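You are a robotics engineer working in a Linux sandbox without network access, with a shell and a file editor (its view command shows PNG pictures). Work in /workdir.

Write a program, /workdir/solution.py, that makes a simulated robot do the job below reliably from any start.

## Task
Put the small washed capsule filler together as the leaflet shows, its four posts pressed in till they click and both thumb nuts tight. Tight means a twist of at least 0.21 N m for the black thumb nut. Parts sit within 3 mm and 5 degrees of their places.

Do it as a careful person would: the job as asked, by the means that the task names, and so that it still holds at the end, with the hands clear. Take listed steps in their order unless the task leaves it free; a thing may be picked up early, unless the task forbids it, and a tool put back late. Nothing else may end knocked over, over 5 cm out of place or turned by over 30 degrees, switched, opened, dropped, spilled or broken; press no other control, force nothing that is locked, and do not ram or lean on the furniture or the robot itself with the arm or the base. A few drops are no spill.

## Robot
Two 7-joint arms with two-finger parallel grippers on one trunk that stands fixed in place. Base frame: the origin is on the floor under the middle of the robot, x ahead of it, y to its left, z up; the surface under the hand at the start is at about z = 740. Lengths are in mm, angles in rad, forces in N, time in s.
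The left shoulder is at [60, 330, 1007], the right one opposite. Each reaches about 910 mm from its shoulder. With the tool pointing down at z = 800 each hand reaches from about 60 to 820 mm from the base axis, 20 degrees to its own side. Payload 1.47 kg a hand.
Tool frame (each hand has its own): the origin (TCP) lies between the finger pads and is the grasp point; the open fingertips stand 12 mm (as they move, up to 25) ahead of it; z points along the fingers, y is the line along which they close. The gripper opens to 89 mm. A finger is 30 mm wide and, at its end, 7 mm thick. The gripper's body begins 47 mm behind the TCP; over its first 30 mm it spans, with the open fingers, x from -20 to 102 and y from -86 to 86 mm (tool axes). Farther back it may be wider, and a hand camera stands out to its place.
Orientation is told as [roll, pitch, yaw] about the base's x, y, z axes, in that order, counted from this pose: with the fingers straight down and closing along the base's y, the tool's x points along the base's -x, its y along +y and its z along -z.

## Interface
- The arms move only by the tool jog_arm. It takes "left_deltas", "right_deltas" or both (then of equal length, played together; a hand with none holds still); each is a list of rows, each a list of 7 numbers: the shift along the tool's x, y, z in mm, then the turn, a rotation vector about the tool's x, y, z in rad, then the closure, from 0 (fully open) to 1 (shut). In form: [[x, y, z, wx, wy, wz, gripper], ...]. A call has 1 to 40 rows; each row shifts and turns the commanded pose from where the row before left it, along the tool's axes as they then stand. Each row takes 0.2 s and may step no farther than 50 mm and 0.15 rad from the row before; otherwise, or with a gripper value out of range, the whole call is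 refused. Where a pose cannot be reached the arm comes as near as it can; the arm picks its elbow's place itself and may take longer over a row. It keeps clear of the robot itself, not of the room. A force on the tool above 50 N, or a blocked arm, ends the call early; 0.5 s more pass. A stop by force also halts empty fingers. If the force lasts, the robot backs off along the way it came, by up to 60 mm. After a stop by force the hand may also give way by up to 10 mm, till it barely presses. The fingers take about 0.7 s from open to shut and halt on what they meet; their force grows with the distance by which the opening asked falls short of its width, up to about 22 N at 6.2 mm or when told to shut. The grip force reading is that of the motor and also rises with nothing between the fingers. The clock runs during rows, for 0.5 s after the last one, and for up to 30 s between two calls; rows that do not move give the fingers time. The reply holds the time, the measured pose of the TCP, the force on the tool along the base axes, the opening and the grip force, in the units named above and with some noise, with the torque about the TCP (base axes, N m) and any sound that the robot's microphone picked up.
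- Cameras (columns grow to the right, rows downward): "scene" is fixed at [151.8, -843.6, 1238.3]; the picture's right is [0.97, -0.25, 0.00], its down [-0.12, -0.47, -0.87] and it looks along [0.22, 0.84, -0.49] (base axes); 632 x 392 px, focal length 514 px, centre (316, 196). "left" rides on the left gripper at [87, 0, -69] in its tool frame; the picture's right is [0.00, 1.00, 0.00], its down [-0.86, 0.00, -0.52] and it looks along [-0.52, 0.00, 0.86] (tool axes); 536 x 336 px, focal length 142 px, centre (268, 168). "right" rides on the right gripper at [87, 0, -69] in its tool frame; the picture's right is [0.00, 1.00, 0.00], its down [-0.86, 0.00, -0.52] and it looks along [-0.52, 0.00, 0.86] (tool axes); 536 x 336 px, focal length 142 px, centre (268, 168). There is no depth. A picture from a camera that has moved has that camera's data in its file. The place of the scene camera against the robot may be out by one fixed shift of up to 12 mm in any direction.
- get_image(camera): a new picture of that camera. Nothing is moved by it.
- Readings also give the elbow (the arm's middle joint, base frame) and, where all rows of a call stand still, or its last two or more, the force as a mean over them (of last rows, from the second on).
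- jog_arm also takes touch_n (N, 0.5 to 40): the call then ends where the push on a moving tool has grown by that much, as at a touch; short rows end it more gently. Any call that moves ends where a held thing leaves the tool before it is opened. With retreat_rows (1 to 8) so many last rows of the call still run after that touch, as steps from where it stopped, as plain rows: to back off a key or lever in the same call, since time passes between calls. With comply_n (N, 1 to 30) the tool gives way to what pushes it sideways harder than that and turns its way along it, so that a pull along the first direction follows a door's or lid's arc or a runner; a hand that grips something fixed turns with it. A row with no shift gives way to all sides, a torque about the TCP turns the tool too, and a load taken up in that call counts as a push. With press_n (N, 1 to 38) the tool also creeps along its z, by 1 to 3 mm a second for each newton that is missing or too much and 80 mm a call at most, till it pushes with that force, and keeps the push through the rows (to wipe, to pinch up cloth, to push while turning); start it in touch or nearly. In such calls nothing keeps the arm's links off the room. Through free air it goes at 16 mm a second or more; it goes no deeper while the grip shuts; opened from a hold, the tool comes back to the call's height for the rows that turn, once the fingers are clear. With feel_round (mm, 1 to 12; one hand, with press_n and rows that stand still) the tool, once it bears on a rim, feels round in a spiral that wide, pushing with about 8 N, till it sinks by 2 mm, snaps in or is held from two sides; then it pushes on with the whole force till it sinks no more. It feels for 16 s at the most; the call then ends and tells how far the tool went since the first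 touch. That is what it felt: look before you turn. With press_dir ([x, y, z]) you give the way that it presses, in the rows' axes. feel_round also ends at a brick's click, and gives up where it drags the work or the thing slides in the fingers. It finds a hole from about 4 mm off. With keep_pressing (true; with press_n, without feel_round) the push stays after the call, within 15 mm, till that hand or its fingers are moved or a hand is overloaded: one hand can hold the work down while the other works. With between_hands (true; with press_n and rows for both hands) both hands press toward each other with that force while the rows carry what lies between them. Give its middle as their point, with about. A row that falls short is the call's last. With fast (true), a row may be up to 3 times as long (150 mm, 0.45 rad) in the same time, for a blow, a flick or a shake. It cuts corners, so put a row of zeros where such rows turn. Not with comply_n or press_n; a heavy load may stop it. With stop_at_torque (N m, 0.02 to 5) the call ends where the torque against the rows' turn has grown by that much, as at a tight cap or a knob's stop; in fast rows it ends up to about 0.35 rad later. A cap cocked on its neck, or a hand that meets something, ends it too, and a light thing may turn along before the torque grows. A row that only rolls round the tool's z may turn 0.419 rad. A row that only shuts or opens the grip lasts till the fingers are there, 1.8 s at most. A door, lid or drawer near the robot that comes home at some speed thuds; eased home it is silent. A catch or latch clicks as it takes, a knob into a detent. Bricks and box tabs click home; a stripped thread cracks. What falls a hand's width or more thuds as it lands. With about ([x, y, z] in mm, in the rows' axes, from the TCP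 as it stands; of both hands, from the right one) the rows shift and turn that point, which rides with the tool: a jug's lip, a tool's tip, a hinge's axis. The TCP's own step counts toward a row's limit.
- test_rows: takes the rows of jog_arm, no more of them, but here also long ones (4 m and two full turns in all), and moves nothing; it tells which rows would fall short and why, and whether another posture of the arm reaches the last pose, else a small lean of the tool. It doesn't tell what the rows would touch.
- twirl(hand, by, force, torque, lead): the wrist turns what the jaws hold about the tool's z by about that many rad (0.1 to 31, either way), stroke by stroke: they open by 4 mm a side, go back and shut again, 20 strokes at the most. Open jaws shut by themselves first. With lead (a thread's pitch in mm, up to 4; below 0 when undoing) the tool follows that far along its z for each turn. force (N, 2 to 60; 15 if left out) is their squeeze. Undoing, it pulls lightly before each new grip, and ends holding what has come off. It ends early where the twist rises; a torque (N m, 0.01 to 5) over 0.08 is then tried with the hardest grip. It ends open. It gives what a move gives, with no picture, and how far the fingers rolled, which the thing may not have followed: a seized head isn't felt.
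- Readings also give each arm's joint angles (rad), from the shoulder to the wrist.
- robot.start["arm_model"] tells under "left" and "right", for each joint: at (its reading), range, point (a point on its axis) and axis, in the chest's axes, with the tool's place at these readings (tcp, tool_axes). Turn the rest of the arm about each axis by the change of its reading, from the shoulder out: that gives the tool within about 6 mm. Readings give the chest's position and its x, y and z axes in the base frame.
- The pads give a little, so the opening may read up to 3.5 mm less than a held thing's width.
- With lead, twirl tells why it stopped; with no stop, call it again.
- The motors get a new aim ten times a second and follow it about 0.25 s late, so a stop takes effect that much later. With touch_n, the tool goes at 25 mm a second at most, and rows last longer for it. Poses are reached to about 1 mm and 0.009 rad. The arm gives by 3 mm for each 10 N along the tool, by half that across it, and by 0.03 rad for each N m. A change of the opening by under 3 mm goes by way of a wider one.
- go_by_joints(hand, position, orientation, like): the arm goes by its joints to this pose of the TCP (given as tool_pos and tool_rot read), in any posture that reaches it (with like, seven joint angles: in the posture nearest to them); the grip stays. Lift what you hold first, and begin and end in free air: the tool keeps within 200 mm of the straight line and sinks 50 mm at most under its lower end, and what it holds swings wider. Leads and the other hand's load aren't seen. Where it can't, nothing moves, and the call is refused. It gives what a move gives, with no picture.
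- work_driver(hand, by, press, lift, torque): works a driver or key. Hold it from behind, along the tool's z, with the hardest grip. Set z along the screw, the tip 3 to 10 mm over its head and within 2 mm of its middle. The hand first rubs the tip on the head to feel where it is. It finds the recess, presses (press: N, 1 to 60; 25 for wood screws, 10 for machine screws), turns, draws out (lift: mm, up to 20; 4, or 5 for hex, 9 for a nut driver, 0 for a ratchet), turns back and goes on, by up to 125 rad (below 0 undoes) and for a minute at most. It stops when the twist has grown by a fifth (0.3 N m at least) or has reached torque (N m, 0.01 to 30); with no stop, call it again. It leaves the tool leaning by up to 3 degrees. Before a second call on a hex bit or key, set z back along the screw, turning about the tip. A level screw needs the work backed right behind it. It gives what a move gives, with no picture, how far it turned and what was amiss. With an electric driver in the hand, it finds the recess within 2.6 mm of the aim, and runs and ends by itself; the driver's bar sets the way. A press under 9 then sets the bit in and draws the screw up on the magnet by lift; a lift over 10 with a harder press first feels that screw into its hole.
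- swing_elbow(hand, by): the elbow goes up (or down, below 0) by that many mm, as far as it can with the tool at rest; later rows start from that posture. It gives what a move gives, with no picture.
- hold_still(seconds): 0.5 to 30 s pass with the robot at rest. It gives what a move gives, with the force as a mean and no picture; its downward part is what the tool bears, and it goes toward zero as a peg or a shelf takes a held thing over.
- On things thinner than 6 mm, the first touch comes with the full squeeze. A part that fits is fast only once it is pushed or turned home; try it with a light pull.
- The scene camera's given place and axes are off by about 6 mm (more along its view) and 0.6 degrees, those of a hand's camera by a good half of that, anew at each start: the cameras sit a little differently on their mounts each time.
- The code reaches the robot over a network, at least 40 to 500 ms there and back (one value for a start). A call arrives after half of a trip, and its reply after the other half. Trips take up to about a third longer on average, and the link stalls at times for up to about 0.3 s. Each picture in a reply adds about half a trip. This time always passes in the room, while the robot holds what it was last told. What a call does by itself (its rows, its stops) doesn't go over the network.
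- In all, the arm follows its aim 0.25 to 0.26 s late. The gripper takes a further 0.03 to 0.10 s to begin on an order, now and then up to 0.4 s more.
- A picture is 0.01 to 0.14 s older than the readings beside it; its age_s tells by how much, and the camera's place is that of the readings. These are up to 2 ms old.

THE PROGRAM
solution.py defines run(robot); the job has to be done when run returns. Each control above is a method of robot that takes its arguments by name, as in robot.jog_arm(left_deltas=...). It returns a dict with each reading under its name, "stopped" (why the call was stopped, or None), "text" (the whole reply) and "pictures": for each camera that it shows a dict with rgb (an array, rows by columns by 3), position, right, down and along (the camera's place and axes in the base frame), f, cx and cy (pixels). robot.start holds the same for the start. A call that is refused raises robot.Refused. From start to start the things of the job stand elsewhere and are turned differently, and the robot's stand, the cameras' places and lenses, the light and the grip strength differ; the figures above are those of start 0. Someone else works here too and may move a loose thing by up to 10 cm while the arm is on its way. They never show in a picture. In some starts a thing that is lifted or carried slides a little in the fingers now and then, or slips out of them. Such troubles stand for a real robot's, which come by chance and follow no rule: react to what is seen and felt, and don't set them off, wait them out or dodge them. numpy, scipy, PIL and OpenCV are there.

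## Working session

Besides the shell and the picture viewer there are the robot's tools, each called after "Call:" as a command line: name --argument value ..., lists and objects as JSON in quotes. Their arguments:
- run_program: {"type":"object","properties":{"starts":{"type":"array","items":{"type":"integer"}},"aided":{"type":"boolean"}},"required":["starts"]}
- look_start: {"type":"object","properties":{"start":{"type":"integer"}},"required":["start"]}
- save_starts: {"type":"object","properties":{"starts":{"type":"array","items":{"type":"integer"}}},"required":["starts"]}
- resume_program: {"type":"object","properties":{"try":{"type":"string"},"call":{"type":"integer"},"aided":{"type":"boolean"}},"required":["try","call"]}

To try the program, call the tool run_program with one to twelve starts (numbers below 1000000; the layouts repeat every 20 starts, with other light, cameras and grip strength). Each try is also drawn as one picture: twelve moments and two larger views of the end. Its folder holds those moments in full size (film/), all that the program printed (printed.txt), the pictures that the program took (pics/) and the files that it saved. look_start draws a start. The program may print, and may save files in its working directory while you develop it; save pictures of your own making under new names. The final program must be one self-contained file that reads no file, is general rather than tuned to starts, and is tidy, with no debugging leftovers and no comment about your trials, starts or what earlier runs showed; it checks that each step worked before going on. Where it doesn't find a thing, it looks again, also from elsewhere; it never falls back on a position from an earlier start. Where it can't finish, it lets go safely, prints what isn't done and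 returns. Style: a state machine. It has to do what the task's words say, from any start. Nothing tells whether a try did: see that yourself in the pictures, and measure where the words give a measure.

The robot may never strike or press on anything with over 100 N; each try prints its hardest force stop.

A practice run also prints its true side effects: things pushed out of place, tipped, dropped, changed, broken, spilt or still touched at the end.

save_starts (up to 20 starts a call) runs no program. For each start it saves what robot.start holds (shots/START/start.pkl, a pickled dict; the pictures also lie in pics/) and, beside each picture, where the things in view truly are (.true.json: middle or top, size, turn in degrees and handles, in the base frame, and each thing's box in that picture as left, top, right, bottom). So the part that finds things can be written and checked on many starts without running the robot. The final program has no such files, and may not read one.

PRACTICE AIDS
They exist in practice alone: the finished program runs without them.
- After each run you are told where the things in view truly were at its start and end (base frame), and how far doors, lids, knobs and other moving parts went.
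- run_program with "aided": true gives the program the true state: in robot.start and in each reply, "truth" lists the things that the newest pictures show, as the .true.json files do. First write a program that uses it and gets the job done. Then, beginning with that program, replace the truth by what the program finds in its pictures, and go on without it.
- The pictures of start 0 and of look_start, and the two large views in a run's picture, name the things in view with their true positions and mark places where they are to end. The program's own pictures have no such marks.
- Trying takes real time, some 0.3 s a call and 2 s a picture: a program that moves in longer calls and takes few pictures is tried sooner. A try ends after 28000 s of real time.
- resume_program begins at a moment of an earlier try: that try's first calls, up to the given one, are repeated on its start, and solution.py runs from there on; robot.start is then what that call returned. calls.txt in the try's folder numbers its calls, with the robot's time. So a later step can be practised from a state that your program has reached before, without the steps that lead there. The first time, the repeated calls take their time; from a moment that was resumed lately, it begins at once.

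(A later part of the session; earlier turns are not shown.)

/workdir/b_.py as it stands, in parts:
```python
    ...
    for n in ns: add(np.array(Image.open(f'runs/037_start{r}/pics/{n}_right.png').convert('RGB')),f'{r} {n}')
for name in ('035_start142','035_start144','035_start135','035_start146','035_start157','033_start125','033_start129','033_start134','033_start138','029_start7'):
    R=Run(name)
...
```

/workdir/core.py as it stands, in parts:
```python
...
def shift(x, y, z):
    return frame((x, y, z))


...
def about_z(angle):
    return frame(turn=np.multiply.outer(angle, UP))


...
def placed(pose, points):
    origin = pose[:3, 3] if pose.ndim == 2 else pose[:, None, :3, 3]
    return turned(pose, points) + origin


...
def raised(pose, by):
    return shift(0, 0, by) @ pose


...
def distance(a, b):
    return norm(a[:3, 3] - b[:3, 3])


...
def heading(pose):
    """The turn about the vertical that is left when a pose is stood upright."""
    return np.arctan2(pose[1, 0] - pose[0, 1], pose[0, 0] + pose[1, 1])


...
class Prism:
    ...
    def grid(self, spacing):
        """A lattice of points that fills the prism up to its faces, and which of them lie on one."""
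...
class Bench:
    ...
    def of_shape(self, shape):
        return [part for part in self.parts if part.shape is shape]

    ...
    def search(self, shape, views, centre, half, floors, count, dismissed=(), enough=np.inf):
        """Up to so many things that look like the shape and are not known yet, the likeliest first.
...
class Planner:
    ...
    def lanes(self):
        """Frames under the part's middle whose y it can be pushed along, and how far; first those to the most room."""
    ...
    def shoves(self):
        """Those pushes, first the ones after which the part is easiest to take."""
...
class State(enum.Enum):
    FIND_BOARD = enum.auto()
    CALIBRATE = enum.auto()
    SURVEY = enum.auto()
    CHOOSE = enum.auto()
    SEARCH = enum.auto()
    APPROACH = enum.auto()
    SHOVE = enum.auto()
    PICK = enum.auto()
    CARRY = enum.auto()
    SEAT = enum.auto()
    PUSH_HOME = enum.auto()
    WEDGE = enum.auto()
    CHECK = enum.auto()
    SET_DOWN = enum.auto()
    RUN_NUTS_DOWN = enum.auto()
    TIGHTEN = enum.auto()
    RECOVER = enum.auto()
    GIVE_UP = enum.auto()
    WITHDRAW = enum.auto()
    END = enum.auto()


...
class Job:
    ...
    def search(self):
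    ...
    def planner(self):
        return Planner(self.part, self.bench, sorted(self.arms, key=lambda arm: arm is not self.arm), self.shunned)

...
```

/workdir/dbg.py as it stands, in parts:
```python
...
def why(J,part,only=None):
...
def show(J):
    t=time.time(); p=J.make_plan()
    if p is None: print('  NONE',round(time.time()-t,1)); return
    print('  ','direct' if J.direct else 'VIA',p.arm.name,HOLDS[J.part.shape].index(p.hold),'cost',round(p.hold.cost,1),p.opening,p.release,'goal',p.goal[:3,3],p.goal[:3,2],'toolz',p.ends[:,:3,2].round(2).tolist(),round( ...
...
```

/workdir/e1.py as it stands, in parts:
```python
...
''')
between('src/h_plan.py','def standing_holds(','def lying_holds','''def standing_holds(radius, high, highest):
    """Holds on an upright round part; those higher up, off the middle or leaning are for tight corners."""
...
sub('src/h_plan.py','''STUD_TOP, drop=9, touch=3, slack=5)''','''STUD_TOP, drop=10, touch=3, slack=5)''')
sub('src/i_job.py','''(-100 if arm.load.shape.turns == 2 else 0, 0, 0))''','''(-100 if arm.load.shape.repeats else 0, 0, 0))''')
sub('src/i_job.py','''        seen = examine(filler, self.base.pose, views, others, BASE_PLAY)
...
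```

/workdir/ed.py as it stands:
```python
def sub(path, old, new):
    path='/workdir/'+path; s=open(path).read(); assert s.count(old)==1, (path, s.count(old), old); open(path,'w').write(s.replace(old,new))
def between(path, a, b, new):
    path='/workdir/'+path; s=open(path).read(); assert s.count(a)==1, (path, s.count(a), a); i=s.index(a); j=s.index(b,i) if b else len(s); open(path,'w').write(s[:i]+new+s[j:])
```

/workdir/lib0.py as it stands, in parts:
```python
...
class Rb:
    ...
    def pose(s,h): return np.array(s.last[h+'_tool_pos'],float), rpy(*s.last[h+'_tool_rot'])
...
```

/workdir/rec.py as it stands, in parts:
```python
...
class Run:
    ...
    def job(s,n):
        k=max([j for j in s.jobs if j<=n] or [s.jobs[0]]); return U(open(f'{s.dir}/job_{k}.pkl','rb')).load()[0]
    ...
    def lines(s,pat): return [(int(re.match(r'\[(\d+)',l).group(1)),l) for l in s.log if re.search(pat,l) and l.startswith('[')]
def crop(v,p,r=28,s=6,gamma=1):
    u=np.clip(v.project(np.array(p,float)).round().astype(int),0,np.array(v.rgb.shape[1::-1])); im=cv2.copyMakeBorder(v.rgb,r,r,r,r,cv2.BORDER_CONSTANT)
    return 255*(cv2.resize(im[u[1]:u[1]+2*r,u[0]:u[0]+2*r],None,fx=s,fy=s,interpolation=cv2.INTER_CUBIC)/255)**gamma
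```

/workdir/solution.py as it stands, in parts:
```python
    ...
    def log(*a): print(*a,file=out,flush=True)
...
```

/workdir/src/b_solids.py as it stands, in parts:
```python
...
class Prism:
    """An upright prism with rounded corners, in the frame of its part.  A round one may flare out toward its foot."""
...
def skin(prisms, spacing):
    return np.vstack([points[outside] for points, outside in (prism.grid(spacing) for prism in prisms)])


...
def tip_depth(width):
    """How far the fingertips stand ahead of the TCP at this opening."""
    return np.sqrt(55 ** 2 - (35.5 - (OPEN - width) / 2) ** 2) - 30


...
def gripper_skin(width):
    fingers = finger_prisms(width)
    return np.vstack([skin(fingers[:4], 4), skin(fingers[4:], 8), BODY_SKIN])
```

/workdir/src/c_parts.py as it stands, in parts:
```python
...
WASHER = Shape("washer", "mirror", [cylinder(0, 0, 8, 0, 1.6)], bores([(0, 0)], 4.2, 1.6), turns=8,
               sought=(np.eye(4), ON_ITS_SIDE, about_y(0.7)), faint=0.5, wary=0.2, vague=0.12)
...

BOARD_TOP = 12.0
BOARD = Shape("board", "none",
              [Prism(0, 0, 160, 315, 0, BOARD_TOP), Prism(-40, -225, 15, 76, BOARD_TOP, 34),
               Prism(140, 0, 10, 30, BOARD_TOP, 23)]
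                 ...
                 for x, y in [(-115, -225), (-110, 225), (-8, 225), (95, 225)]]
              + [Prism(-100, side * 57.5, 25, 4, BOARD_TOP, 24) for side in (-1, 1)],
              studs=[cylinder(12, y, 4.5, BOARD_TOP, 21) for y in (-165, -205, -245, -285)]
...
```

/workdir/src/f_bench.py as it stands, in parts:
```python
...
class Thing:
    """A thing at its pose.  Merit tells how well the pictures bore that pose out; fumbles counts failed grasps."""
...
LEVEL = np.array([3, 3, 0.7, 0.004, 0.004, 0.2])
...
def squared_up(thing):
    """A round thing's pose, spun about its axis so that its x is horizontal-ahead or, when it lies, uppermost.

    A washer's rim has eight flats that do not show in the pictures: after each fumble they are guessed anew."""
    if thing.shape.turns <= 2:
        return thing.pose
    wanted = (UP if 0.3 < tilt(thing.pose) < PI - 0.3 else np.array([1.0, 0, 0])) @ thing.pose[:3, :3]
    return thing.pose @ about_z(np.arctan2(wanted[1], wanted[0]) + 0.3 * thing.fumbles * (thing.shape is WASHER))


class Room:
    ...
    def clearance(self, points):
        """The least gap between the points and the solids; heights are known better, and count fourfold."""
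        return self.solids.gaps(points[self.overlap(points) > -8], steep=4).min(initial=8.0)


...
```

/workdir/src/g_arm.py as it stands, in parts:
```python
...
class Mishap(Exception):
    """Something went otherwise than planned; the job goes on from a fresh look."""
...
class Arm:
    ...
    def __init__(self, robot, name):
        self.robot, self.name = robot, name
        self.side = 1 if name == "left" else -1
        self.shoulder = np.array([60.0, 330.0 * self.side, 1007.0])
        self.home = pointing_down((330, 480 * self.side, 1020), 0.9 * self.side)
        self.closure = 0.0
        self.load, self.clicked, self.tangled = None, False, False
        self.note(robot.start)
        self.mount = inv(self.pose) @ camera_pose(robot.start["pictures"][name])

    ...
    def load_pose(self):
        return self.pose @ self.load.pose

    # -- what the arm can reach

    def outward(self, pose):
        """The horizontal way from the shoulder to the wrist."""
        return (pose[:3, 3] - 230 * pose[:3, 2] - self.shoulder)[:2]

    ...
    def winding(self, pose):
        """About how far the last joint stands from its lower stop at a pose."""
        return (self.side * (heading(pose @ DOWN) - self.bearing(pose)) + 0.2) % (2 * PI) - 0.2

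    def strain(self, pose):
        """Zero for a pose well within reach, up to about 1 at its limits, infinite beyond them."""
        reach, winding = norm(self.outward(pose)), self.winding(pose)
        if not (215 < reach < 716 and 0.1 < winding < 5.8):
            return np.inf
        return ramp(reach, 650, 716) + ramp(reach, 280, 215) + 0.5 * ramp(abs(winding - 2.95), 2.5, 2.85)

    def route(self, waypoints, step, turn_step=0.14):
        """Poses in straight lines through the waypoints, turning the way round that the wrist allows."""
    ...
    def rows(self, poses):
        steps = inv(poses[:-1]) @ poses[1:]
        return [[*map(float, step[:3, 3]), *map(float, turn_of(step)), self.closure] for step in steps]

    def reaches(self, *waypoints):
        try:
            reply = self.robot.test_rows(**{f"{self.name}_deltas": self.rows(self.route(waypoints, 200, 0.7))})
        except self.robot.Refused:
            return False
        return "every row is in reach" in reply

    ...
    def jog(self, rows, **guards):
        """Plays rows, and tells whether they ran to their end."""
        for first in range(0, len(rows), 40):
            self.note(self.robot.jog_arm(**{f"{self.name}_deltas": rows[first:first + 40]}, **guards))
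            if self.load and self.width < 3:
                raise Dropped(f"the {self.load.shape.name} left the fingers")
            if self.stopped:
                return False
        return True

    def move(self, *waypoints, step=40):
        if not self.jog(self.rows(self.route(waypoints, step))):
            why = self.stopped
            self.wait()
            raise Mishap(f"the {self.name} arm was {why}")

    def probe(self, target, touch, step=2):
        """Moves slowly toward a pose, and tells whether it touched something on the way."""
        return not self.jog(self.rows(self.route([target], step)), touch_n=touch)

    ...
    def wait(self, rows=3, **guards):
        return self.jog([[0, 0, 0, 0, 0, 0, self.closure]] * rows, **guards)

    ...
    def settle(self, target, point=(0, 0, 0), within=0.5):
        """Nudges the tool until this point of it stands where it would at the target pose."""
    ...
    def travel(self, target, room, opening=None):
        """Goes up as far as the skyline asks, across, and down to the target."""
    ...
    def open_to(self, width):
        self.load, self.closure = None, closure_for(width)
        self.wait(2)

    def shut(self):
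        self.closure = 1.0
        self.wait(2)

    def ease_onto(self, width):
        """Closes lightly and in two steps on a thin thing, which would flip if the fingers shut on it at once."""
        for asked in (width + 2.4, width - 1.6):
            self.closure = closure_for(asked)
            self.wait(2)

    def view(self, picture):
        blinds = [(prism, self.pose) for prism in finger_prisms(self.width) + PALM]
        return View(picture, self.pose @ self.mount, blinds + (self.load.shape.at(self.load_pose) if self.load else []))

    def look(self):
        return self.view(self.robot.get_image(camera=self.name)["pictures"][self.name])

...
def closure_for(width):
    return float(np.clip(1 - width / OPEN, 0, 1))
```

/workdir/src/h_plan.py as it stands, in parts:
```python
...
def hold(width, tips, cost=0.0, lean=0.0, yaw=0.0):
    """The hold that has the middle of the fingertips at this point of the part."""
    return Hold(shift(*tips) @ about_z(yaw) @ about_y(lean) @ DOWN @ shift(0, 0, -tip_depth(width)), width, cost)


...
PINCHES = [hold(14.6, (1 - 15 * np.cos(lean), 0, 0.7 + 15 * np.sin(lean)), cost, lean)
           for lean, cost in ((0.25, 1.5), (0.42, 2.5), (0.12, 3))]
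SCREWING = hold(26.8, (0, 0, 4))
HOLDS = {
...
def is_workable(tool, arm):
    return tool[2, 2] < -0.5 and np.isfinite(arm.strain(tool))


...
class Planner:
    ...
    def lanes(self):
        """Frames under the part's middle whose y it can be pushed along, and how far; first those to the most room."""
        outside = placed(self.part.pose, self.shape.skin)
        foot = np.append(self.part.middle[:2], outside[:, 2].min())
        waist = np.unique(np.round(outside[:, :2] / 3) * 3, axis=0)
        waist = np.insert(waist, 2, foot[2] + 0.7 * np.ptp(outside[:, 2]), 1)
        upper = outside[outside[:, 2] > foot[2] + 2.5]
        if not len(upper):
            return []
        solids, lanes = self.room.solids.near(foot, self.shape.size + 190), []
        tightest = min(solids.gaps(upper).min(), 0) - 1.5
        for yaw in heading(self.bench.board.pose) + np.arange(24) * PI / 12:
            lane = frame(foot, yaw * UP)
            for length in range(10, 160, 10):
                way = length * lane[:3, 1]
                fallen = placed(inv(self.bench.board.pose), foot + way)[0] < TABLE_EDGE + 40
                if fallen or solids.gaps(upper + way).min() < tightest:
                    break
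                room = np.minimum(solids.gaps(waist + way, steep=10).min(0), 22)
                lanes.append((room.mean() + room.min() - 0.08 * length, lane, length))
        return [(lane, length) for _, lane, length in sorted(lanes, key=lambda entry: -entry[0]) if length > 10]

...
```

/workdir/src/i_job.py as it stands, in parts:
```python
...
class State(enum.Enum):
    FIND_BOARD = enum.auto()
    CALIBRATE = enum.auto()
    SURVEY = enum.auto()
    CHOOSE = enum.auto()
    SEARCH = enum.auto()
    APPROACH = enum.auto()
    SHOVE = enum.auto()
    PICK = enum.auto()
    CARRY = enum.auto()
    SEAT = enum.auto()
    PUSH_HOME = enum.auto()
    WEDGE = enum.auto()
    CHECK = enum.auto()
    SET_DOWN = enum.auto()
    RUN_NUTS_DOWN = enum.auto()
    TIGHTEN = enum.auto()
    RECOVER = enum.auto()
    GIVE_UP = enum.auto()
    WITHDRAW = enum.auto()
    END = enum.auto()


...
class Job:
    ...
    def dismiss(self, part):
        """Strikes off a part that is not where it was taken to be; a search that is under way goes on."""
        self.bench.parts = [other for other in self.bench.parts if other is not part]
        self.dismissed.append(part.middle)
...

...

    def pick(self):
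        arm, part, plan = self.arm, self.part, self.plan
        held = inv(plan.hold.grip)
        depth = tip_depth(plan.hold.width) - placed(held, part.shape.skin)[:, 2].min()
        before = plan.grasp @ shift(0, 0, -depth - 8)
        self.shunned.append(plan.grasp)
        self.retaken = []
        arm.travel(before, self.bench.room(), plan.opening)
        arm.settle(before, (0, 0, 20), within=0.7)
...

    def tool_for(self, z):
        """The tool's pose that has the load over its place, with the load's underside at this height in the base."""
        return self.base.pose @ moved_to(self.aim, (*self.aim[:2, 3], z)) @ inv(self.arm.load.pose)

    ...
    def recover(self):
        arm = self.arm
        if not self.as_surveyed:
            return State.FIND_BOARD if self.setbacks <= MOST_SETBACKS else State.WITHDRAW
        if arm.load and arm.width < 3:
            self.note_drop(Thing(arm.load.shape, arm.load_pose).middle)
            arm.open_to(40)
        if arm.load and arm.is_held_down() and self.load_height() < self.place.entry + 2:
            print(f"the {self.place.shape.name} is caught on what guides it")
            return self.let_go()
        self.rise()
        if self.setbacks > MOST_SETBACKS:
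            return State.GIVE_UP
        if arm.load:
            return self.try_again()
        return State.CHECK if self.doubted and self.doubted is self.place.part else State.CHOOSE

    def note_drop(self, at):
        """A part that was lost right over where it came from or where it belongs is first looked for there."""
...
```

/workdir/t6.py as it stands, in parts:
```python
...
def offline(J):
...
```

Call:
run_program --starts '[1,7,8]' --aided true

```text
start 1: the program ran to its end; ended at 264 s after 211 calls; force stops 0; side effects: none; picture: runs/039_start1/film.png
truly, at the start (base frame, mm): coil spring middle [199.0, -177.0, 750.0], turned -77.0 degrees; coil spring middle [383.0, -323.0, 750.0], turned -165.0 degrees; coil spring middle [600.0, -201.0, 750.0], turned 17.0 degrees; coil spring middle [505.0, -266.0, 750.0], turned -138.0 degrees; ejector plate middle [480.0, 285.0, 772.0], turned -90.0 degrees; long hole plate middle [285.0, 60.0, 770.0], turned -90.0 degrees; small middle plate middle [275.0, 285.0, 768.0], turned -90.0 degrees; small capping plate middle [377.0, 285.0, 769.0], turned -90.0 degrees; small guard frame middle [270.0, -165.0, 770.0], turned -90.0 degrees; steel washer middle [447.0, -105.0, 761.0], turned -90.0 degrees; steel washer middle [447.0, -145.0, 761.0], turned -90.0 degrees; small blue tamper middle [510.0, -165.0, 770.0], turned -90.0 degrees; white scraper card middle [525.0, 60.0, 779.0], turned -90.0 degrees; guide post middle [345.0, -105.0, 795.0], turned -90.0 degrees; guide post middle [345.0, -145.0, 795.0], turned -90.0 degrees; guide post middle [345.0, -185.0, 795.0], turned -90.0 degrees
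truly, at the end (base frame, mm): coil spring middle [199.0, -177.0, 750.0], turned -77.0 degrees; coil spring middle [383.0, -323.0, 750.0], turned -165.0 degrees; coil spring middle [600.0, -201.0, 750.0], turned 17.0 degrees; coil spring middle [505.0, -266.0, 750.0], turned -138.0 degrees; ejector plate middle [480.0, 285.0, 772.0], turned -90.0 degrees; long hole plate middle [285.0, 60.0, 770.0], turned -90.0 degrees; small middle plate middle [275.0, 285.0, 768.0], turned -90.0 degrees; small capping plate middle [377.0, 285.0, 769.0], turned -90.0 degrees; small guard frame middle [270.0, -165.0, 770.0], turned -90.0 degrees; steel washer middle [447.0, -105.0, 761.0], turned -90.0 degrees; steel washer middle [453.0, -345.0, 741.0], turned -85.0 degrees; small blue tamper middle [510.0, -165.0, 770.0], turned -90.0 degrees; white scraper card middle [525.0, 60.0, 779.0], turned -90.0 degrees; guide post middle [345.0, -105.0, 795.0], turned -90.0 degrees; guide post middle [345.0, -145.0, 795.0], turned -90.0 degrees; guide post middle [345.0, -185.0, 795.0], turned -90.0 degrees
ok

start 7: the program ran to its end; ended at 250 s after 216 calls; force stops 0; side effects: none; picture: runs/039_start7/film.png
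truly, at the start (base frame, mm): coil spring middle [358.0, -11.0, 762.0], turned -20.0 degrees; coil spring middle [191.0, 2.0, 750.0], turned -13.0 degrees; coil spring middle [462.0, -269.0, 750.0], turned 10.0 degrees; coil spring middle [339.0, 67.0, 762.0], turned -166.0 degrees; ejector plate middle [480.0, 285.0, 772.0], turned -90.0 degrees; long hole plate middle [285.0, 60.0, 770.0], turned -90.0 degrees; small middle plate middle [275.0, 285.0, 768.0], turned -90.0 degrees; small capping plate middle [377.0, 285.0, 769.0], turned -90.0 degrees; small guard frame middle [270.0, -165.0, 770.0], turned -90.0 degrees; steel washer middle [447.0, -105.0, 761.0], turned -90.0 degrees; steel washer middle [447.0, -145.0, 761.0], turned -90.0 degrees; small blue tamper middle [563.0, -257.0, 760.0], turned 71.0 degrees; white scraper card middle [525.0, 60.0, 779.0], turned -90.0 degrees; guide post middle [345.0, -105.0, 795.0], turned -90.0 degrees; guide post middle [345.0, -145.0, 795.0], turned -90.0 degrees; guide post middle [345.0, -185.0, 795.0], turned -90.0 degrees
truly, at the end (base frame, mm): coil spring middle [358.0, -11.0, 762.0], turned -20.0 degrees; coil spring middle [462.0, -269.0, 750.0], turned 10.0 degrees; coil spring middle [339.0, 67.0, 762.0], turned -166.0 degrees; ejector plate middle [480.0, 285.0, 772.0], turned -90.0 degrees; long hole plate middle [285.0, 60.0, 770.0], turned -90.0 degrees; small middle plate middle [275.0, 285.0, 768.0], turned -90.0 degrees; small capping plate middle [377.0, 285.0, 769.0], turned -90.0 degrees; small guard frame middle [270.0, -165.0, 770.0], turned -90.0 degrees; steel washer middle [447.0, -105.0, 761.0], turned -90.0 degrees; steel washer middle [402.0, -340.0, 741.0], turned -95.0 degrees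; small blue tamper middle [563.0, -257.0, 760.0], turned 71.0 degrees; white scraper card middle [525.0, 60.0, 779.0], turned -90.0 degrees; guide post middle [345.0, -105.0, 795.0], turned -90.0 degrees; guide post middle [345.0, -145.0, 795.0], turned -90.0 degrees; guide post middle [345.0, -185.0, 795.0], turned -90.0 degrees; guide post middle [345.0, -225.0, 795.0], turned -90.0 degrees
ok

start 8: the program ran to its end; ended at 242 s after 224 calls; force stops 0; side effects: none; picture: runs/039_start8/film.png
truly, at the start (base frame, mm): coil spring middle [377.0, -265.0, 750.0], turned 34.0 degrees; coil spring middle [391.0, -94.0, 762.0], turned 12.0 degrees; coil spring middle [361.0, 40.0, 762.0], turned -24.0 degrees; coil spring middle [198.0, -67.0, 750.0], turned -115.0 degrees; ejector plate middle [480.0, 285.0, 772.0], turned -90.0 degrees; long hole plate middle [285.0, 60.0, 770.0], turned -90.0 degrees; small middle plate middle [275.0, 285.0, 768.0], turned -90.0 degrees; small capping plate middle [377.0, 285.0, 769.0], turned -90.0 degrees; small guard frame middle [270.0, -165.0, 770.0], turned -90.0 degrees; steel washer middle [447.0, -105.0, 761.0], turned -90.0 degrees; small blue tamper middle [563.0, -211.0, 766.0], turned -19.0 degrees; white scraper card middle [525.0, 60.0, 779.0], turned -90.0 degrees; guide post middle [345.0, -105.0, 795.0], turned -90.0 degrees; guide post middle [345.0, -145.0, 795.0], turned -90.0 degrees; guide post middle [345.0, -185.0, 795.0], turned -90.0 degrees; guide post middle [345.0, -225.0, 795.0], turned -90.0 degrees
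truly, at the end (base frame, mm): coil spring middle [377.0, -265.0, 750.0], turned 34.0 degrees; coil spring middle [391.0, -94.0, 762.0], turned 12.0 degrees; coil spring middle [368.0, 37.0, 762.0], turned -25.0 degrees; coil spring middle [198.0, -67.0, 750.0], turned -115.0 degrees; ejector plate middle [480.0, 285.0, 772.0], turned -90.0 degrees; long hole plate middle [291.0, 60.0, 770.0], turned -90.0 degrees; small middle plate middle [275.0, 285.0, 768.0], turned -90.0 degrees; small capping plate middle [377.0, 285.0, 769.0], turned -90.0 degrees; small guard frame middle [270.0, -165.0, 770.0], turned -90.0 degrees; steel washer middle [447.0, -105.0, 761.0], turned -90.0 degrees; steel washer middle [341.0, 57.0, 753.0], turned -101.0 degrees; small blue tamper middle [563.0, -211.0, 766.0], turned -19.0 degrees; white scraper card middle [525.0, 60.0, 779.0], turned -90.0 degrees; guide post middle [345.0, -105.0, 795.0], turned -90.0 degrees; guide post middle [345.0, -145.0, 795.0], turned -90.0 degrees; guide post middle [345.0, -185.0, 795.0], turned -90.0 degrees
ok
```

```bash
cd /workdir; cat runs/039_*/log.txt | sort -s -k1,4
```

```text
pinch 0 e 00.5 HELD dz -0.8 w 14.6 14.6 14.6 14.6 turn 0 tilt 0 0  1
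pinch 0 e 02.2 HELD dz -0.8 w 15.0 15.0 15.0 14.2 turn 0 tilt 0 0  1
pinch 0 e 02.8 miss dz -0.7 w 11.1 11.1 13.3 0.0 turn -37 tilt 0 None  8
pinch 0 e 05.6 HELD dz -0.8 w 14.5 14.5 14.5 14.5 turn 1 tilt 0 0  7
pinch 0 e 07.7 miss dz -0.7 w 14.3 14.3 11.9 0.0 turn -1 tilt 0 0 ): the held thing left 1
pinch 0 e 07.8 miss dz -0.6 w 14.3 14.3 14.3 0.0 turn -2 tilt 0 None  8
pinch 0 e 08.2 miss dz -0.7 w 12.8 12.8 12.8 0.0 turn -2 tilt 0 None ): the held thing left 8
pinch 0 e 08.5 miss dz -0.8 w 14.4 14.4 12.9 0.0 turn 0 tilt 0 0 ): the held thing left 1
pinch 0 e 08.9 miss dz -0.8 w 13.6 13.6 12.0 0.1 turn -1 tilt 0 0 ): the held thing left 7
pinch 0 e 09.0 miss dz -0.5 w 13.1 13.1 13.1 0.0 turn -3 tilt 0 0  7
pinch 0 e 11.0 miss dz -0.8 w 14.6 14.6 12.7 0.2 turn -4 tilt 0 0 ): the held thing left 7
pinch 0 e 11.4 miss dz -0.9 w 14.9 14.9 13.2 0.0 turn 3 tilt 0 0  1
pinch 0 e 11.6 miss dz -0.8 w 14.4 14.4 12.6 0.0 turn -5 tilt 0 None ): the held thing left 8
pinch 0 e 12.4 miss dz -0.7 w 14.7 14.7 15.9 0.0 turn 0 tilt 0 0 ): the held thing left 7
pinch 0 e 13.4 miss dz -0.8 w 14.7 14.7 12.6 0.0 turn 0 tilt 0 0 ): the held thing left 7
pinch 0 e 14.2 miss dz -0.8 w 13.0 13.0 13.0 0.0 turn 0 tilt 0 None  8
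pinch 0 e 14.7 miss dz -0.8 w 14.9 14.9 11.9 0.0 turn 3 tilt 1 0 ): the held thing left 1
pinch 0 e 16.0 miss dz -0.9 w 15.2 15.2 11.9 0.1 turn -1 tilt 1 0 ): the held thing left 1
pinch 0 e 16.6 miss dz -1.0 w 10.7 10.7 13.1 0.0 turn 1 tilt 0 None ): the held thing left 8
pinch 0 e 17.7 miss dz -0.7 w 15.1 15.1 12.8 0.1 turn -3 tilt 2 None ): the held thing left 8
pinch 0 e 22.3 miss dz -0.7 w 14.9 14.9 12.9 0.0 turn 0 tilt 0 0 ): the held thing left 7
pinch 1 e 00.9 HELD dz -0.7 w 14.6 14.6 14.6 14.6 turn -1 tilt 0 0  8
pinch 1 e 01.4 HELD dz -0.8 w 14.4 14.4 14.4 14.4 turn 1 tilt 0 0  7
pinch 1 e 01.7 HELD dz -0.9 w 14.6 14.3 14.3 14.3 turn -1 tilt 0 0  1
pinch 1 e 02.5 HELD dz -0.8 w 14.3 14.3 14.3 14.3 turn 0 tilt 0 0  7
pinch 1 e 03.5 HELD dz -0.6 w 14.9 14.4 14.4 14.4 turn 0 tilt 0 0  1
pinch 1 e 04.1 HELD dz -0.7 w 14.7 14.7 14.7 14.7 turn 0 tilt 0 0  1
pinch 1 e 04.9 HELD dz -0.5 w 14.6 14.3 14.3 14.3 turn -1 tilt 0 0  8
pinch 1 e 05.7 HELD dz -0.7 w 14.8 14.6 14.6 14.6 turn -3 tilt 0 0  8
pinch 1 e 10.0 miss dz -0.5 w 13.4 0.0 0.0 0.0 turn 0 tilt 0 0  7
pinch 1 e 10.9 miss dz -0.6 w 14.4 0.0 0.0 0.0 turn -1 tilt 4 None ): the held thing left 8
pinch 1 e 12.4 miss dz -0.7 w 14.7 0.0 0.0 0.0 turn -2 tilt 0 0  7
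pinch 1 e 13.0 miss dz -0.8 w 14.8 0.0 0.0 0.0 turn 1 tilt 0 0 ): the held thing left 1
pinch 1 e 13.0 miss dz -0.6 w 12.8 0.0 0.0 0.0 turn 2 tilt 1 None  8
pinch 1 e 13.8 miss dz 12.2 w 13.2 0.2 0.2 0.2 turn 0 tilt 0 None  8
pinch 1 e 14.5 miss dz -0.6 w 14.8 0.0 0.0 0.0 turn 3 tilt 0 0 ): the held thing left 7
pinch 1 e 16.8 miss dz -0.8 w 15.4 0.0 0.0 0.0 turn 1 tilt 0 0 ): the held thing left 7
pinch 1 e 17.9 miss dz -0.7 w 15.0 0.1 0.1 0.1 turn 0 tilt 0 0 ): the held thing left 7
pinch 1 e 20.2 miss dz -0.7 w 15.2 0.1 0.1 0.1 turn 0 tilt 0 0 ): the held thing left 1
pinch 1 e 20.3 miss dz -0.9 w 15.0 0.0 0.0 0.0 turn 1 tilt 1 0 ): the held thing left 1
pinch 1 e 21.3 miss dz -0.8 w 14.8 0.1 0.1 0.1 turn 0 tilt 0 0 ): the held thing left 1
pinch 1 e 21.9 miss dz -0.7 w 15.0 0.2 0.2 0.2 turn 0 tilt 0 None ): the held thing left 8
```

```bash
cd /workdir; cat cases.py | head -60; sed -n 1,66p src/f_bench.py; sed -n 78,125p src/f_bench.py; grep -n "def finger_prisms" -B8 -A45 src/*.py | cut -d- -f3- | cut -c1-130
```

```text
from dbg import *
C=[('029_start16',449),('030_start2002',1313),('030_start2002',1594),('030_start2004',690),('030_start2005',342),('030_start2005',691),('030_start2005',1058),('030_start2009',1136),('030_start2015',476),('030_start2015',1075),('030_start2016',850),('030_start2017',783),('030_start2019',410),('030_start2019',884)]
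def case(i):
    r,n=C[i]; R=Run(r); k=min(j for j in R.jobs if j>=n); J=offline(R.job(k)); return J
# ---------------------------------------------------------------- what is known of the bench

@dataclass(eq=False)
class Thing:
    """A thing at its pose.  Merit tells how well the pictures bore that pose out; fumbles counts failed grasps."""
    shape: Shape
    pose: np.ndarray
    merit: float = 0.0
    racked: bool = False
    fumbles: int = 0

    @property
    def middle(self):
        return placed(self.pose, self.shape.middle)

    @property
    def prisms(self):
        return self.shape.at(self.pose)

    @property
    def is_clear(self):
        return self.merit > 1.3 * (self.shape.faint + self.shape.wary)

    def is_about_at(self, other):
        points = self.shape.bulk
        return other.shape is self.shape and norm(placed(self.pose, points) - placed(other.pose, points)).max() < 4


def merit_of(thing):
    return thing.merit


# How far a pose may be off, in x, y, z and in the turns about them.
RACK_PLAY = np.array([1.5, 1.5, 0.7, 0.004, 0.004, 0.02])
LEVEL = np.array([3, 3, 0.7, 0.004, 0.004, 0.2])
LEANING = np.array([4, 4, 4, 0.2, 0.2, 0.08])
TOPPLED = np.array([4, 4, 4, 0.5, 0.5, 0.3])


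def appraised(shape, pose, views, others):
    return Thing(shape, pose, sum(evidence(shape, pose, views, others)))


def examine(shape, pose, views, others, spread, axes=np.eye(4)):
    """The thing as the views show it, near this pose."""
    views = sorted(views, key=lambda view: norm(view.eye - pose[:3, 3]))[:5]
    rough = max((appraised(shape, trial, views, others)
                 for trial in (pose, home_in(shape, pose, views, others, spread, axes))), key=merit_of)
    for _ in range(2 if shape.repeats else 0):
        # Glare spoils a plate's colour, so mainly its edges decide between poses a row of holes apart.
        trials = [rough.pose] + [rough.pose @ step for step in shape.repeats]
        best = max(trials, key=lambda trial: np.dot(evidence(shape, trial, views, others), (1, 0.3)))
        rough = appraised(shape, best, views, others)
    if shape is SPRING and tilt(rough.pose) > 0.3:
        return rough
    pose = sharpen(shape, rough.pose, views, others, np.minimum(spread, (2, 2, 2, 0.1, 0.1, 0.1)), axes)
    fine = appraised(shape, pose, views, others)
    return fine if fine.merit > rough.merit - 0.05 else rough


def tipping(shape, pose):
    """The rotation vector that brings a pose into the shape's nearest attitude of rest."""
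    ups = turned(pose, [(rest @ symmetry)[2, :3] for rest in shape.rests for symmetry in shape.symmetries()])
    up = ups[np.argmax(ups[:, 2])]
    return np.arccos(min(up[2], 1)) * unit(np.cross(up, UP))

class Room:
    """What a hand has to keep clear of: as solids, and as a skyline that is widened all round."""
    CELL, HALF = 4.0, 700.0

    def __init__(self, things, table):
        self.solids = Solids([item for thing in things for item in thing.prisms] + [(TABLE, table)])
        self.corner = table[:2, 3] - self.HALF
        points = np.vstack([placed(thing.pose, thing.shape.skin) for thing in things])
        tops = np.full((int(2 * self.HALF / self.CELL),) * 2, table[2, 3] + BOARD_TOP + SPRING.height, np.float32)
        np.maximum.at(tops, self.cells(points), points[:, 2])
        self.tops = cv2.dilate(tops, cv2.getStructuringElement(cv2.MORPH_ELLIPSE, (9, 9)))

    def cells(self, points):
        cells = np.clip((points[..., :2] - self.corner) / self.CELL, 0, 2 * self.HALF / self.CELL - 1).astype(int)
        return cells[..., 0], cells[..., 1]

    def overlap(self, points):
        """How far each point lies under the skyline."""
        return self.tops[self.cells(points)] - points[..., 2]

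    def over(self, pose, cloud, margin):
        """The pose, raised if need be so that these points of it are this far over the skyline."""
        return raised(pose, max(0, self.overlap(placed(pose, cloud)).max() + margin))

    def clearance(self, points):
        """The least gap between the points and the solids; heights are known better, and count fourfold."""
        return self.solids.gaps(points[self.overlap(points) > -8], steep=4).min(initial=8.0)


class Bench:
    """The table with the drying board, the leaflet and all parts whose places are known."""

    def __init__(self, board_pose):
        self.board = Thing(BOARD, board_pose)
        self.leaflet = Thing(LEAFLET, board_pose @ PROPPED)
        self.parts = [Thing(shape, board_pose @ pose) for shape, pose in RACKED]

    @property
    def board_top(self):
        return self.board.pose[2, 3] + BOARD_TOP

    @property
    def ground(self):
        return [self.board.pose[2, 3], self.board_top]

    def prisms(self, *without):
        things = [thing for thing in [self.board, self.leaflet] + self.parts if thing not in without]
        return [item for thing in things for item in thing.prisms] + [(TABLE, self.board.pose)]
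OPEN = 89.0


def tip_depth(width):
    """How far the fingertips stand ahead of the TCP at this opening."""
    return np.sqrt(55 ** 2 - (35.5 - (OPEN - width) / 2) ** 2) - 30


src/b_solids.py:134:def finger_prisms(width):
    tip, knuckle = tip_depth(width), 59 + 0.12 * width
    steps = [(0, 7, 0, 10), (0, 13, 10, 40), (0, 25, 36, 52), (6, 38, 48, knuckle), (18, 52 - width / 11, knuckle, 90)]
    return [Prism(0, side * (width + inner + outer) / 2, 15, (outer - inner) / 2, tip - far, tip - close)
            for inner, outer, close, far in steps for side in (-1, 1)]


PALM = [Prism(0, 0, 30, 54, -70, -47), Prism(0, 0, 37, 54, -130, -70), Prism(-44, 0, 14, 18, -122, -80)]
CAMERA_BOX = [Prism(93.5, 0, 18.5, 14, -105, -65), Prism(60, 0, 25, 8, -130, -92)]
WRIST = [cylinder(0, 0, 62, -260, -130)]
BODY_SKIN = np.vstack([skin(PALM + CAMERA_BOX, 9), skin(WRIST, 25)])


@functools.lru_cache(maxsize=64)
def gripper_skin(width):
    fingers = finger_prisms(width)
    return np.vstack([skin(fingers[:4], 4), skin(fingers[4:], 8), BODY_SKIN])
```

```bash
cd /workdir && cat > plates.py <<'E'
# offline: a plate lying on the board, in the state in which it is due
from dbg import *
def state(shape,run='035_start135'):
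    R=Run(run); n=[k for k,l in R.lines('APPROACH '+shape.name)][0]; J=offline(R.job(n))
    J.place=[p for p in J.places if p.shape is shape][0]; J.part=J.bench.of_shape(shape)[0]; return J
def put(J,x,y,yaw,z=0):
    J.part.pose=J.base.pose@shift(x,y,z)@about_z(np.radians(yaw)); J.part.racked=False; J.shunned=[]
E
cat > a_.py <<'E'
from plates import *
J=state(LONG_PLATE); print(J.base.pose[:3,3],J.bench.board.pose[:3,3])
put(J,-96,-22,2); show(J); why(J,J.part)
P=J.planner(); t=time.time(); L=P.lanes(); print(len(L),[(round(np.degrees(heading(l))),n) for l,n in L[:12]],time.time()-t); S=P.shoves(); print(len(S),time.time()-t)
from PIL import Image
ims=[]
fs=sorted(glob.glob('runs/037_start308/pics/*.png'),key=lambda p:int(re.findall(r'pics/(\d+)',p)[0]))
grid([np.array(Image.open(f).convert('RGB')) for f in fs[-4:]],'g.png',2,1.2)
E
OMP_NUM_THREADS=1 python3 a_.py
```

```text
[445.53  10.66 752.  ] [385.01  10.3  740.  ]
  NONE 19.2
     True -6.2 19 [15, -45, 10] [394, 3, 766]
     True -6.2 18 [-15, 45, 10] [394, 3, 766]
     True -6.2 14 [15, -45, 6] [394, 3, 768]
     True -6.2 13 [-15, 45, 6] [394, 3, 768]
     True -6.7 17 [15, -45, 10] [394, -11, 766]
202 [(105, 130), (75, 130), (75, 40), (90, 40), (45, 60), (45, 50), (90, 50), (90, 30), (15, 20), (60, 40), (30, 70), (75, 50)] 0.849647045135498
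27 41.38683342933655
```

View /workdir/g.png

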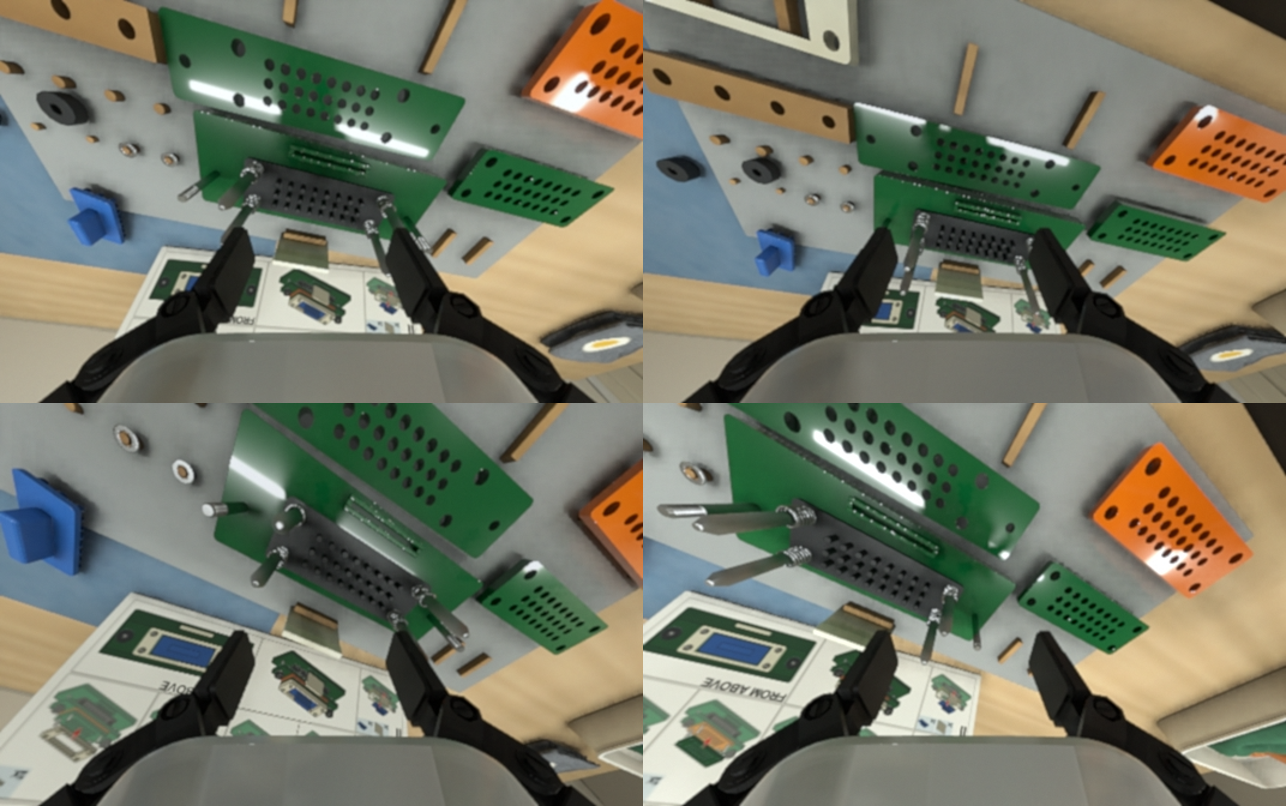

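```bash
cd /workdir && cat > a_.py <<'E'
import glob,re
for f in sorted(glob.glob('runs/0[123]*/log.txt')):
    if f.split('/')[1][:3] in ('038','039'): continue
    L=open(f).read().splitlines()
    for i,l in enumerate(L):
        if 'MISHAP' in l and 'left the fingers' in l and not any('DROP' in x for x in L[max(0,i-4):i]):
            st=[x for x in L[:i] if re.search(r'\] (PICK|CARRY|SEAT|SET_DOWN) ',x)][-1]
            js=[x for x in L[max(0,i-8):i] if ' jog ' in x][-2:]
            print(f.split('/')[1],' '.join(st.split()[2:5]),' | '.join(re.sub(r'\s+',' ',re.sub(r"F \[.*?\] M \S+|\{'stopped': 'stopped in|hand\).*|\] \[.*?\]",'',j))[:75] for j in js))
E
python3 a_.py | cut -c1-200; awk '$1>=405 && $1<=432 {printf "%s:%s:%s ", $1,$2,substr($4,1,3)}' runs/037_start308/calls.txt
```

```text
014_start4 SET_DOWN ejector plate [434 578s] jog l 4 [595.6 526. 788.5 w 58.5  | [436 580s] jog l 7 [634.5 524.5 786. w 0.0 row 7 (left 
015_start6 PICK long plate [340 599s] jog r 2 [334.8 -40.8 787.2 w 58.1  | [341 601s] jog r 4 [335.4 -40.4 813.9 w 0.1 row 4 (right 
017_start4 CARRY middle plate [692 938s] jog l 4 [375.1 335. 814.2 w 58.3  | [693 939s] jog l 7 [428.4 163.3 873.5 w 0.0 row 7 (left 
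017_start4 CARRY capping plate [738 996s] jog l 4 [477. 335.5 813.9 w 57.9  | [739 999s] jog l 8 [446.3 110.2 893.7 w 0.0 row 8 (left 
018_start11 CARRY spring cpu147 [360 634s] jog r 4 [ 287.9 -165.7 794.4 w 15.3  | [361 638s] jog r 11 [526. -61.4 895.8 w 0.0 
018_start15 CARRY post cpu80 [124 169s] jog r 4 [ 344.3 -194.6 859.4 w 9.8  | [125 171s] jog r 10 [398.4 -0.3 883.9 w 0.0 row 8 (right 
029_start11 CARRY spring cpu150 [281 510s] jog r 4 [ 637.8 -328.7 802.6 w 15.2  | [282 512s] jog r 11 [569.9 -86.8 908.6 w 0.3 row 11 (right 
030_start2002 CARRY spring cpu585 [846 1633s] jog r 4 [ 443.1 -273.2 794.9 w 15.3  | [847 1635s] jog r 11 [427.6 -33.2 899. w 0.0 row 11 (right 
030_start2009 CARRY spring cpu218 [533 958s] jog r 4 [204.6 54.7 803.4 w 14.7  | [534 962s] jog r 11 [453.4 32. 909.7 w 0.0 row 11 (right 
030_start2017 CARRY thumb nut [628 1160s] jog r 4 [ 523.9 -333.8 794. w 27.2  | [629 1162s] jog r 9 [ 493.6 -104.1 876.8 w 0.0 
030_start2017 CARRY middle plate [888 1962s] jog r 4 [325.9 234.9 805.8 w 58.1  | [889 1964s] jog r 9 [372.3 84.4 863.4 w 0.1 row 7 (right 
405:597.6:jog 406:599.3:jog 407:600.6:jog 408:600.7:get 409:601.0:tes 410:602.3:jog 411:603.6:jog 412:603.8:get 413:606.4:tes 414:606.6:tes 415:608.9:jog 416:610.4:jog 417:610.5:get 418:610.8:tes 419:613.2:jog 420:613.3:get 421:613.6:tes 422:616.4:jog 423:616.6:get 424:616.9:tes 425:618.2:jog 426:618.3:get 427:619.7:jog 428:619.9:get 429:627.9:tes 430:628.9:jog 431:629.8:jog 432:630.7:jog 
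```

```bash
cd /workdir && sed -n 126,132p src/f_bench.py && cat > a_.py <<'E'
from ed import *
J,G,H,F,C='src/i_job.py','src/g_arm.py','src/h_plan.py','src/f_bench.py','src/c_parts.py'
# -- a lost load
sub(G,"        self.closure = 0.0\n","        self.closure = self.load_width = 0.0\n")
sub(G,"""        return self.pose @ self.load.pose

""","""        return self.pose @ self.load.pose

    @property
    def has_lost_load(self):
        return self.load and self.width < 0.6 * self.load_width

""")
sub(G,"            if self.load and self.width < 3:\n","            if self.has_lost_load:\n")
sub(J,"""        if arm.load and arm.width < 3:
            self.note_drop(Thing(arm.load.shape, arm.load_pose).middle)
            arm.open_to(40)
""","""        if arm.has_lost_load:
            self.note_drop(Thing(arm.load.shape, arm.load_pose).middle)
            arm.open_to(self.plan.release)
""")
sub(G,'''    def ease_onto(self, width):
        """Closes lightly and in two steps on a thin thing, which would flip if the fingers shut on it at once."""
        for asked in (width + 2.4, width - 1.6):
            self.closure = closure_for(asked)
            self.wait(2)
''','''    def ease_onto(self, width):
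        """Shuts by two light steps on a thin thing, which would flip if the fingers shut on it at once."""
        for asked in (width + 2.4, width - 1.6, 0):
            self.closure = closure_for(asked)
            self.wait(2)

    def lift(self, load, width, off):
        """Lifts the load that the fingers have shut on.  They centre it; otherwise it sits off its pose by so much."""
        self.load = Thing(load.shape, shift(off[0], 0, off[2]) @ load.pose)
        self.load_width, self.clicked = width, False
        self.move(raised(self.pose, 27), step=7)
''')
# -- picking
between(J,"    def pick(self):","    def tool_for(self, z):",'''    def grasps(self):
        """The planned grasp; for a pinch, which only holds on the flats of a washer's rim, turned ones as well."""
        plan, room, middle = self.plan, self.bench.room(self.part), shift(*self.part.middle)
        yield plan.grasp
        for turn in PINCH_TURNS if plan.hold in PINCHES else ():
            grasp = middle @ about_z(turn) @ inv(middle) @ plan.grasp
            if is_workable(grasp, self.arm) and room.clearance(placed(grasp, gripper_skin(plan.opening))) > 1.2:
                yield grasp

    def gets_hold(self, grasp):
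        """Shuts the fingers on the part with this grasp, and tells whether they have it."""
        arm, shape, plan = self.arm, self.part.shape, self.plan
        depth = tip_depth(plan.hold.width) - placed(inv(plan.hold.grip), shape.skin)[:, 2].min()
        before = grasp @ shift(0, 0, -depth - 8)
        arm.travel(before, self.bench.room(), plan.opening)
        arm.settle(before, (0, 0, 20), within=0.7)
        if plan.hold in PINCHES:
            arm.probe(raised(grasp, -5), touch=3)
            arm.jog(arm.rows(arm.route([raised(arm.pose, -2)], 2)))
        elif not arm.probe(grasp, touch=4, step=3):
            arm.settle(grasp, (0, 0, 20), within=1.0)
        elif distance(arm.pose, grasp) > 3:
            raise Mishap(f"the fingers met something above the {shape.name}")
        else:
            arm.move(raised(arm.pose, 0.7))
        if shape is WASHER:
            arm.ease_onto(plan.hold.width)
        else:
            arm.shut()
        if -4.5 < arm.width - plan.hold.width < 3:
            return True
        if plan.hold in PINCHES:
            arm.jog(arm.rows(arm.route([raised(arm.pose, 8)], 4)))
        arm.open_to(plan.opening)
        return False

    def pick(self):
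        arm, part, plan = self.arm, self.part, self.plan
        self.shunned.append(plan.grasp)
        self.retaken = []
        grasp = next(filter(self.gets_hold, self.grasps()), None)
        if grasp is None:
            part.racked, part.fumbles = False, part.fumbles + 1
            if part.fumbles > 2 and not part.is_clear:
                self.dismiss(part)
            raise Mishap(f"the fingers did not get hold of the {part.shape.name}")
        self.bench.parts.remove(part)
        self.lost_at = self.found = None
        self.aim = inv(self.base.pose) @ plan.goal
        off = (inv(arm.pose) @ grasp)[:3, 3] * (1, 1, plan.hold not in PINCHES)
        arm.lift(Thing(part.shape, inv(plan.hold.grip)), plan.hold.width, off)
        if not self.direct:
            return State.SET_DOWN
        return State.LEVEL if part.shape is WASHER and plan.hold not in PINCHES else State.CARRY

    def level(self):
        """Lays a washer on a free rail and takes it anew: it tips on its peg when gripped, and then fits no stud."""
        arm, load, room, width = self.arm, self.arm.load, self.bench.room(), self.plan.hold.width
        tools = [self.bench.board.pose @ shift(*spot) @ about_z(yaw) @ DOWN @ shift(*-load.pose[:3, 3])
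                 for spot in LONG_RAILS for yaw in (0, PI)]
        tools = [tool for tool in tools
                 if is_workable(tool, arm) and room.clearance(placed(tool, gripper_skin(width + 8))) > 3]
        tools.sort(key=lambda tool: arm.strain(tool) + 0.1 * abs(arm.winding(tool) - arm.winding(arm.pose)))
        tool = next((tool for tool in tools if arm.reaches(raised(tool, 80), tool)), None)
        if tool is not None:
            arm.travel(raised(tool, 30), room)
            arm.probe(raised(tool, 9), touch=3, step=4)
            arm.settle(raised(tool, 9), load.pose[:3, 3], within=0.8)
            arm.probe(raised(tool, 2.5), touch=2)
            tool = raised(arm.pose, tool[2, 3] - arm.pose[2, 3])
            arm.open_to(width + 8)
            arm.probe(tool, touch=3)
            arm.ease_onto(width)
            arm.lift(load, width, (inv(arm.pose) @ tool)[:3, 3])
        return State.CARRY

''')
sub(J,"    CARRY = enum.auto()\n","    LEVEL = enum.auto()\n    CARRY = enum.auto()\n")
sub(H,"SCREWING = hold","PINCH_TURNS = PI / 20 * np.array([1, -1, 2, -2])\nSCREWING = hold")
sub(F,"0.3 * thing.fumbles * (thing.shape is WASHER)","0.24 * thing.fumbles * (thing.shape is WASHER)")
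sub(C,'BOARD_TOP = 12.0\n','BOARD_TOP = 12.0\nLONG_RAILS = [(-100, -57.5, 24), (-100, 57.5, 24)]\n')
sub(C,"[Prism(-100, side * 57.5, 25, 4, BOARD_TOP, 24) for side in (-1, 1)]","[Prism(x, y, 25, 4, BOARD_TOP, top) for x, y, top in LONG_RAILS]")
# -- lanes with denser points
sub(H,"        outside = placed(self.part.pose, self.shape.skin)\n","        outside = placed(self.part.pose, skin(self.shape.prisms + self.shape.studs, 4))\n")
E
python3 a_.py; grep -n "def skin" -A14 src/b_solids.py; grep -n "def room" -A4 src/f_bench.py; grep -n "ease_onto\|arm.shut\|\.shut()" src/*.py
```

```text
    def room(self, *without):
        things = [thing for thing in [self.board, self.leaflet] + self.parts if thing not in without]
        return Room(things, self.board.pose)

    def floors(self, centre, half):
        """The heights of the broad level surfaces around a spot."""
74:def skin(prisms, spacing):
75-    return np.vstack([points[outside] for points, outside in (prism.grid(spacing) for prism in prisms)])
76-
77-
78-class Solids:
79-    """Prisms at their places in the room."""
80-
81-    def __init__(self, items):
82-        self.items = list(items)
83-        prisms = [prism for prism, _ in self.items]
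84-        middles = [pose @ shift(p.x, p.y, (p.low + p.high) / 2) for p, pose in self.items]
85-        self.into = inv(np.array(middles).reshape(-1, 4, 4))
86-        self.half = np.array([(p.half_x, p.half_y, (p.high - p.low) / 2) for p in prisms]).reshape(-1, 1, 3)
87-        self.radius = np.array([p.radius for p in prisms]).reshape(-1, 1)
88-        self.round = np.array([p.is_round for p in prisms], bool).reshape(-1, 1)
127:    def room(self, *without):
128-        things = [thing for thing in [self.board, self.leaflet] + self.parts if thing not in without]
129-        return Room(things, self.board.pose)
130-
131-    def floors(self, centre, half):
src/g_arm.py:193:            self.shut()
src/g_arm.py:224:    def ease_onto(self, width):
src/i_job.py:445:            arm.ease_onto(plan.hold.width)
src/i_job.py:447:            arm.shut()
src/i_job.py:491:            arm.ease_onto(width)
```

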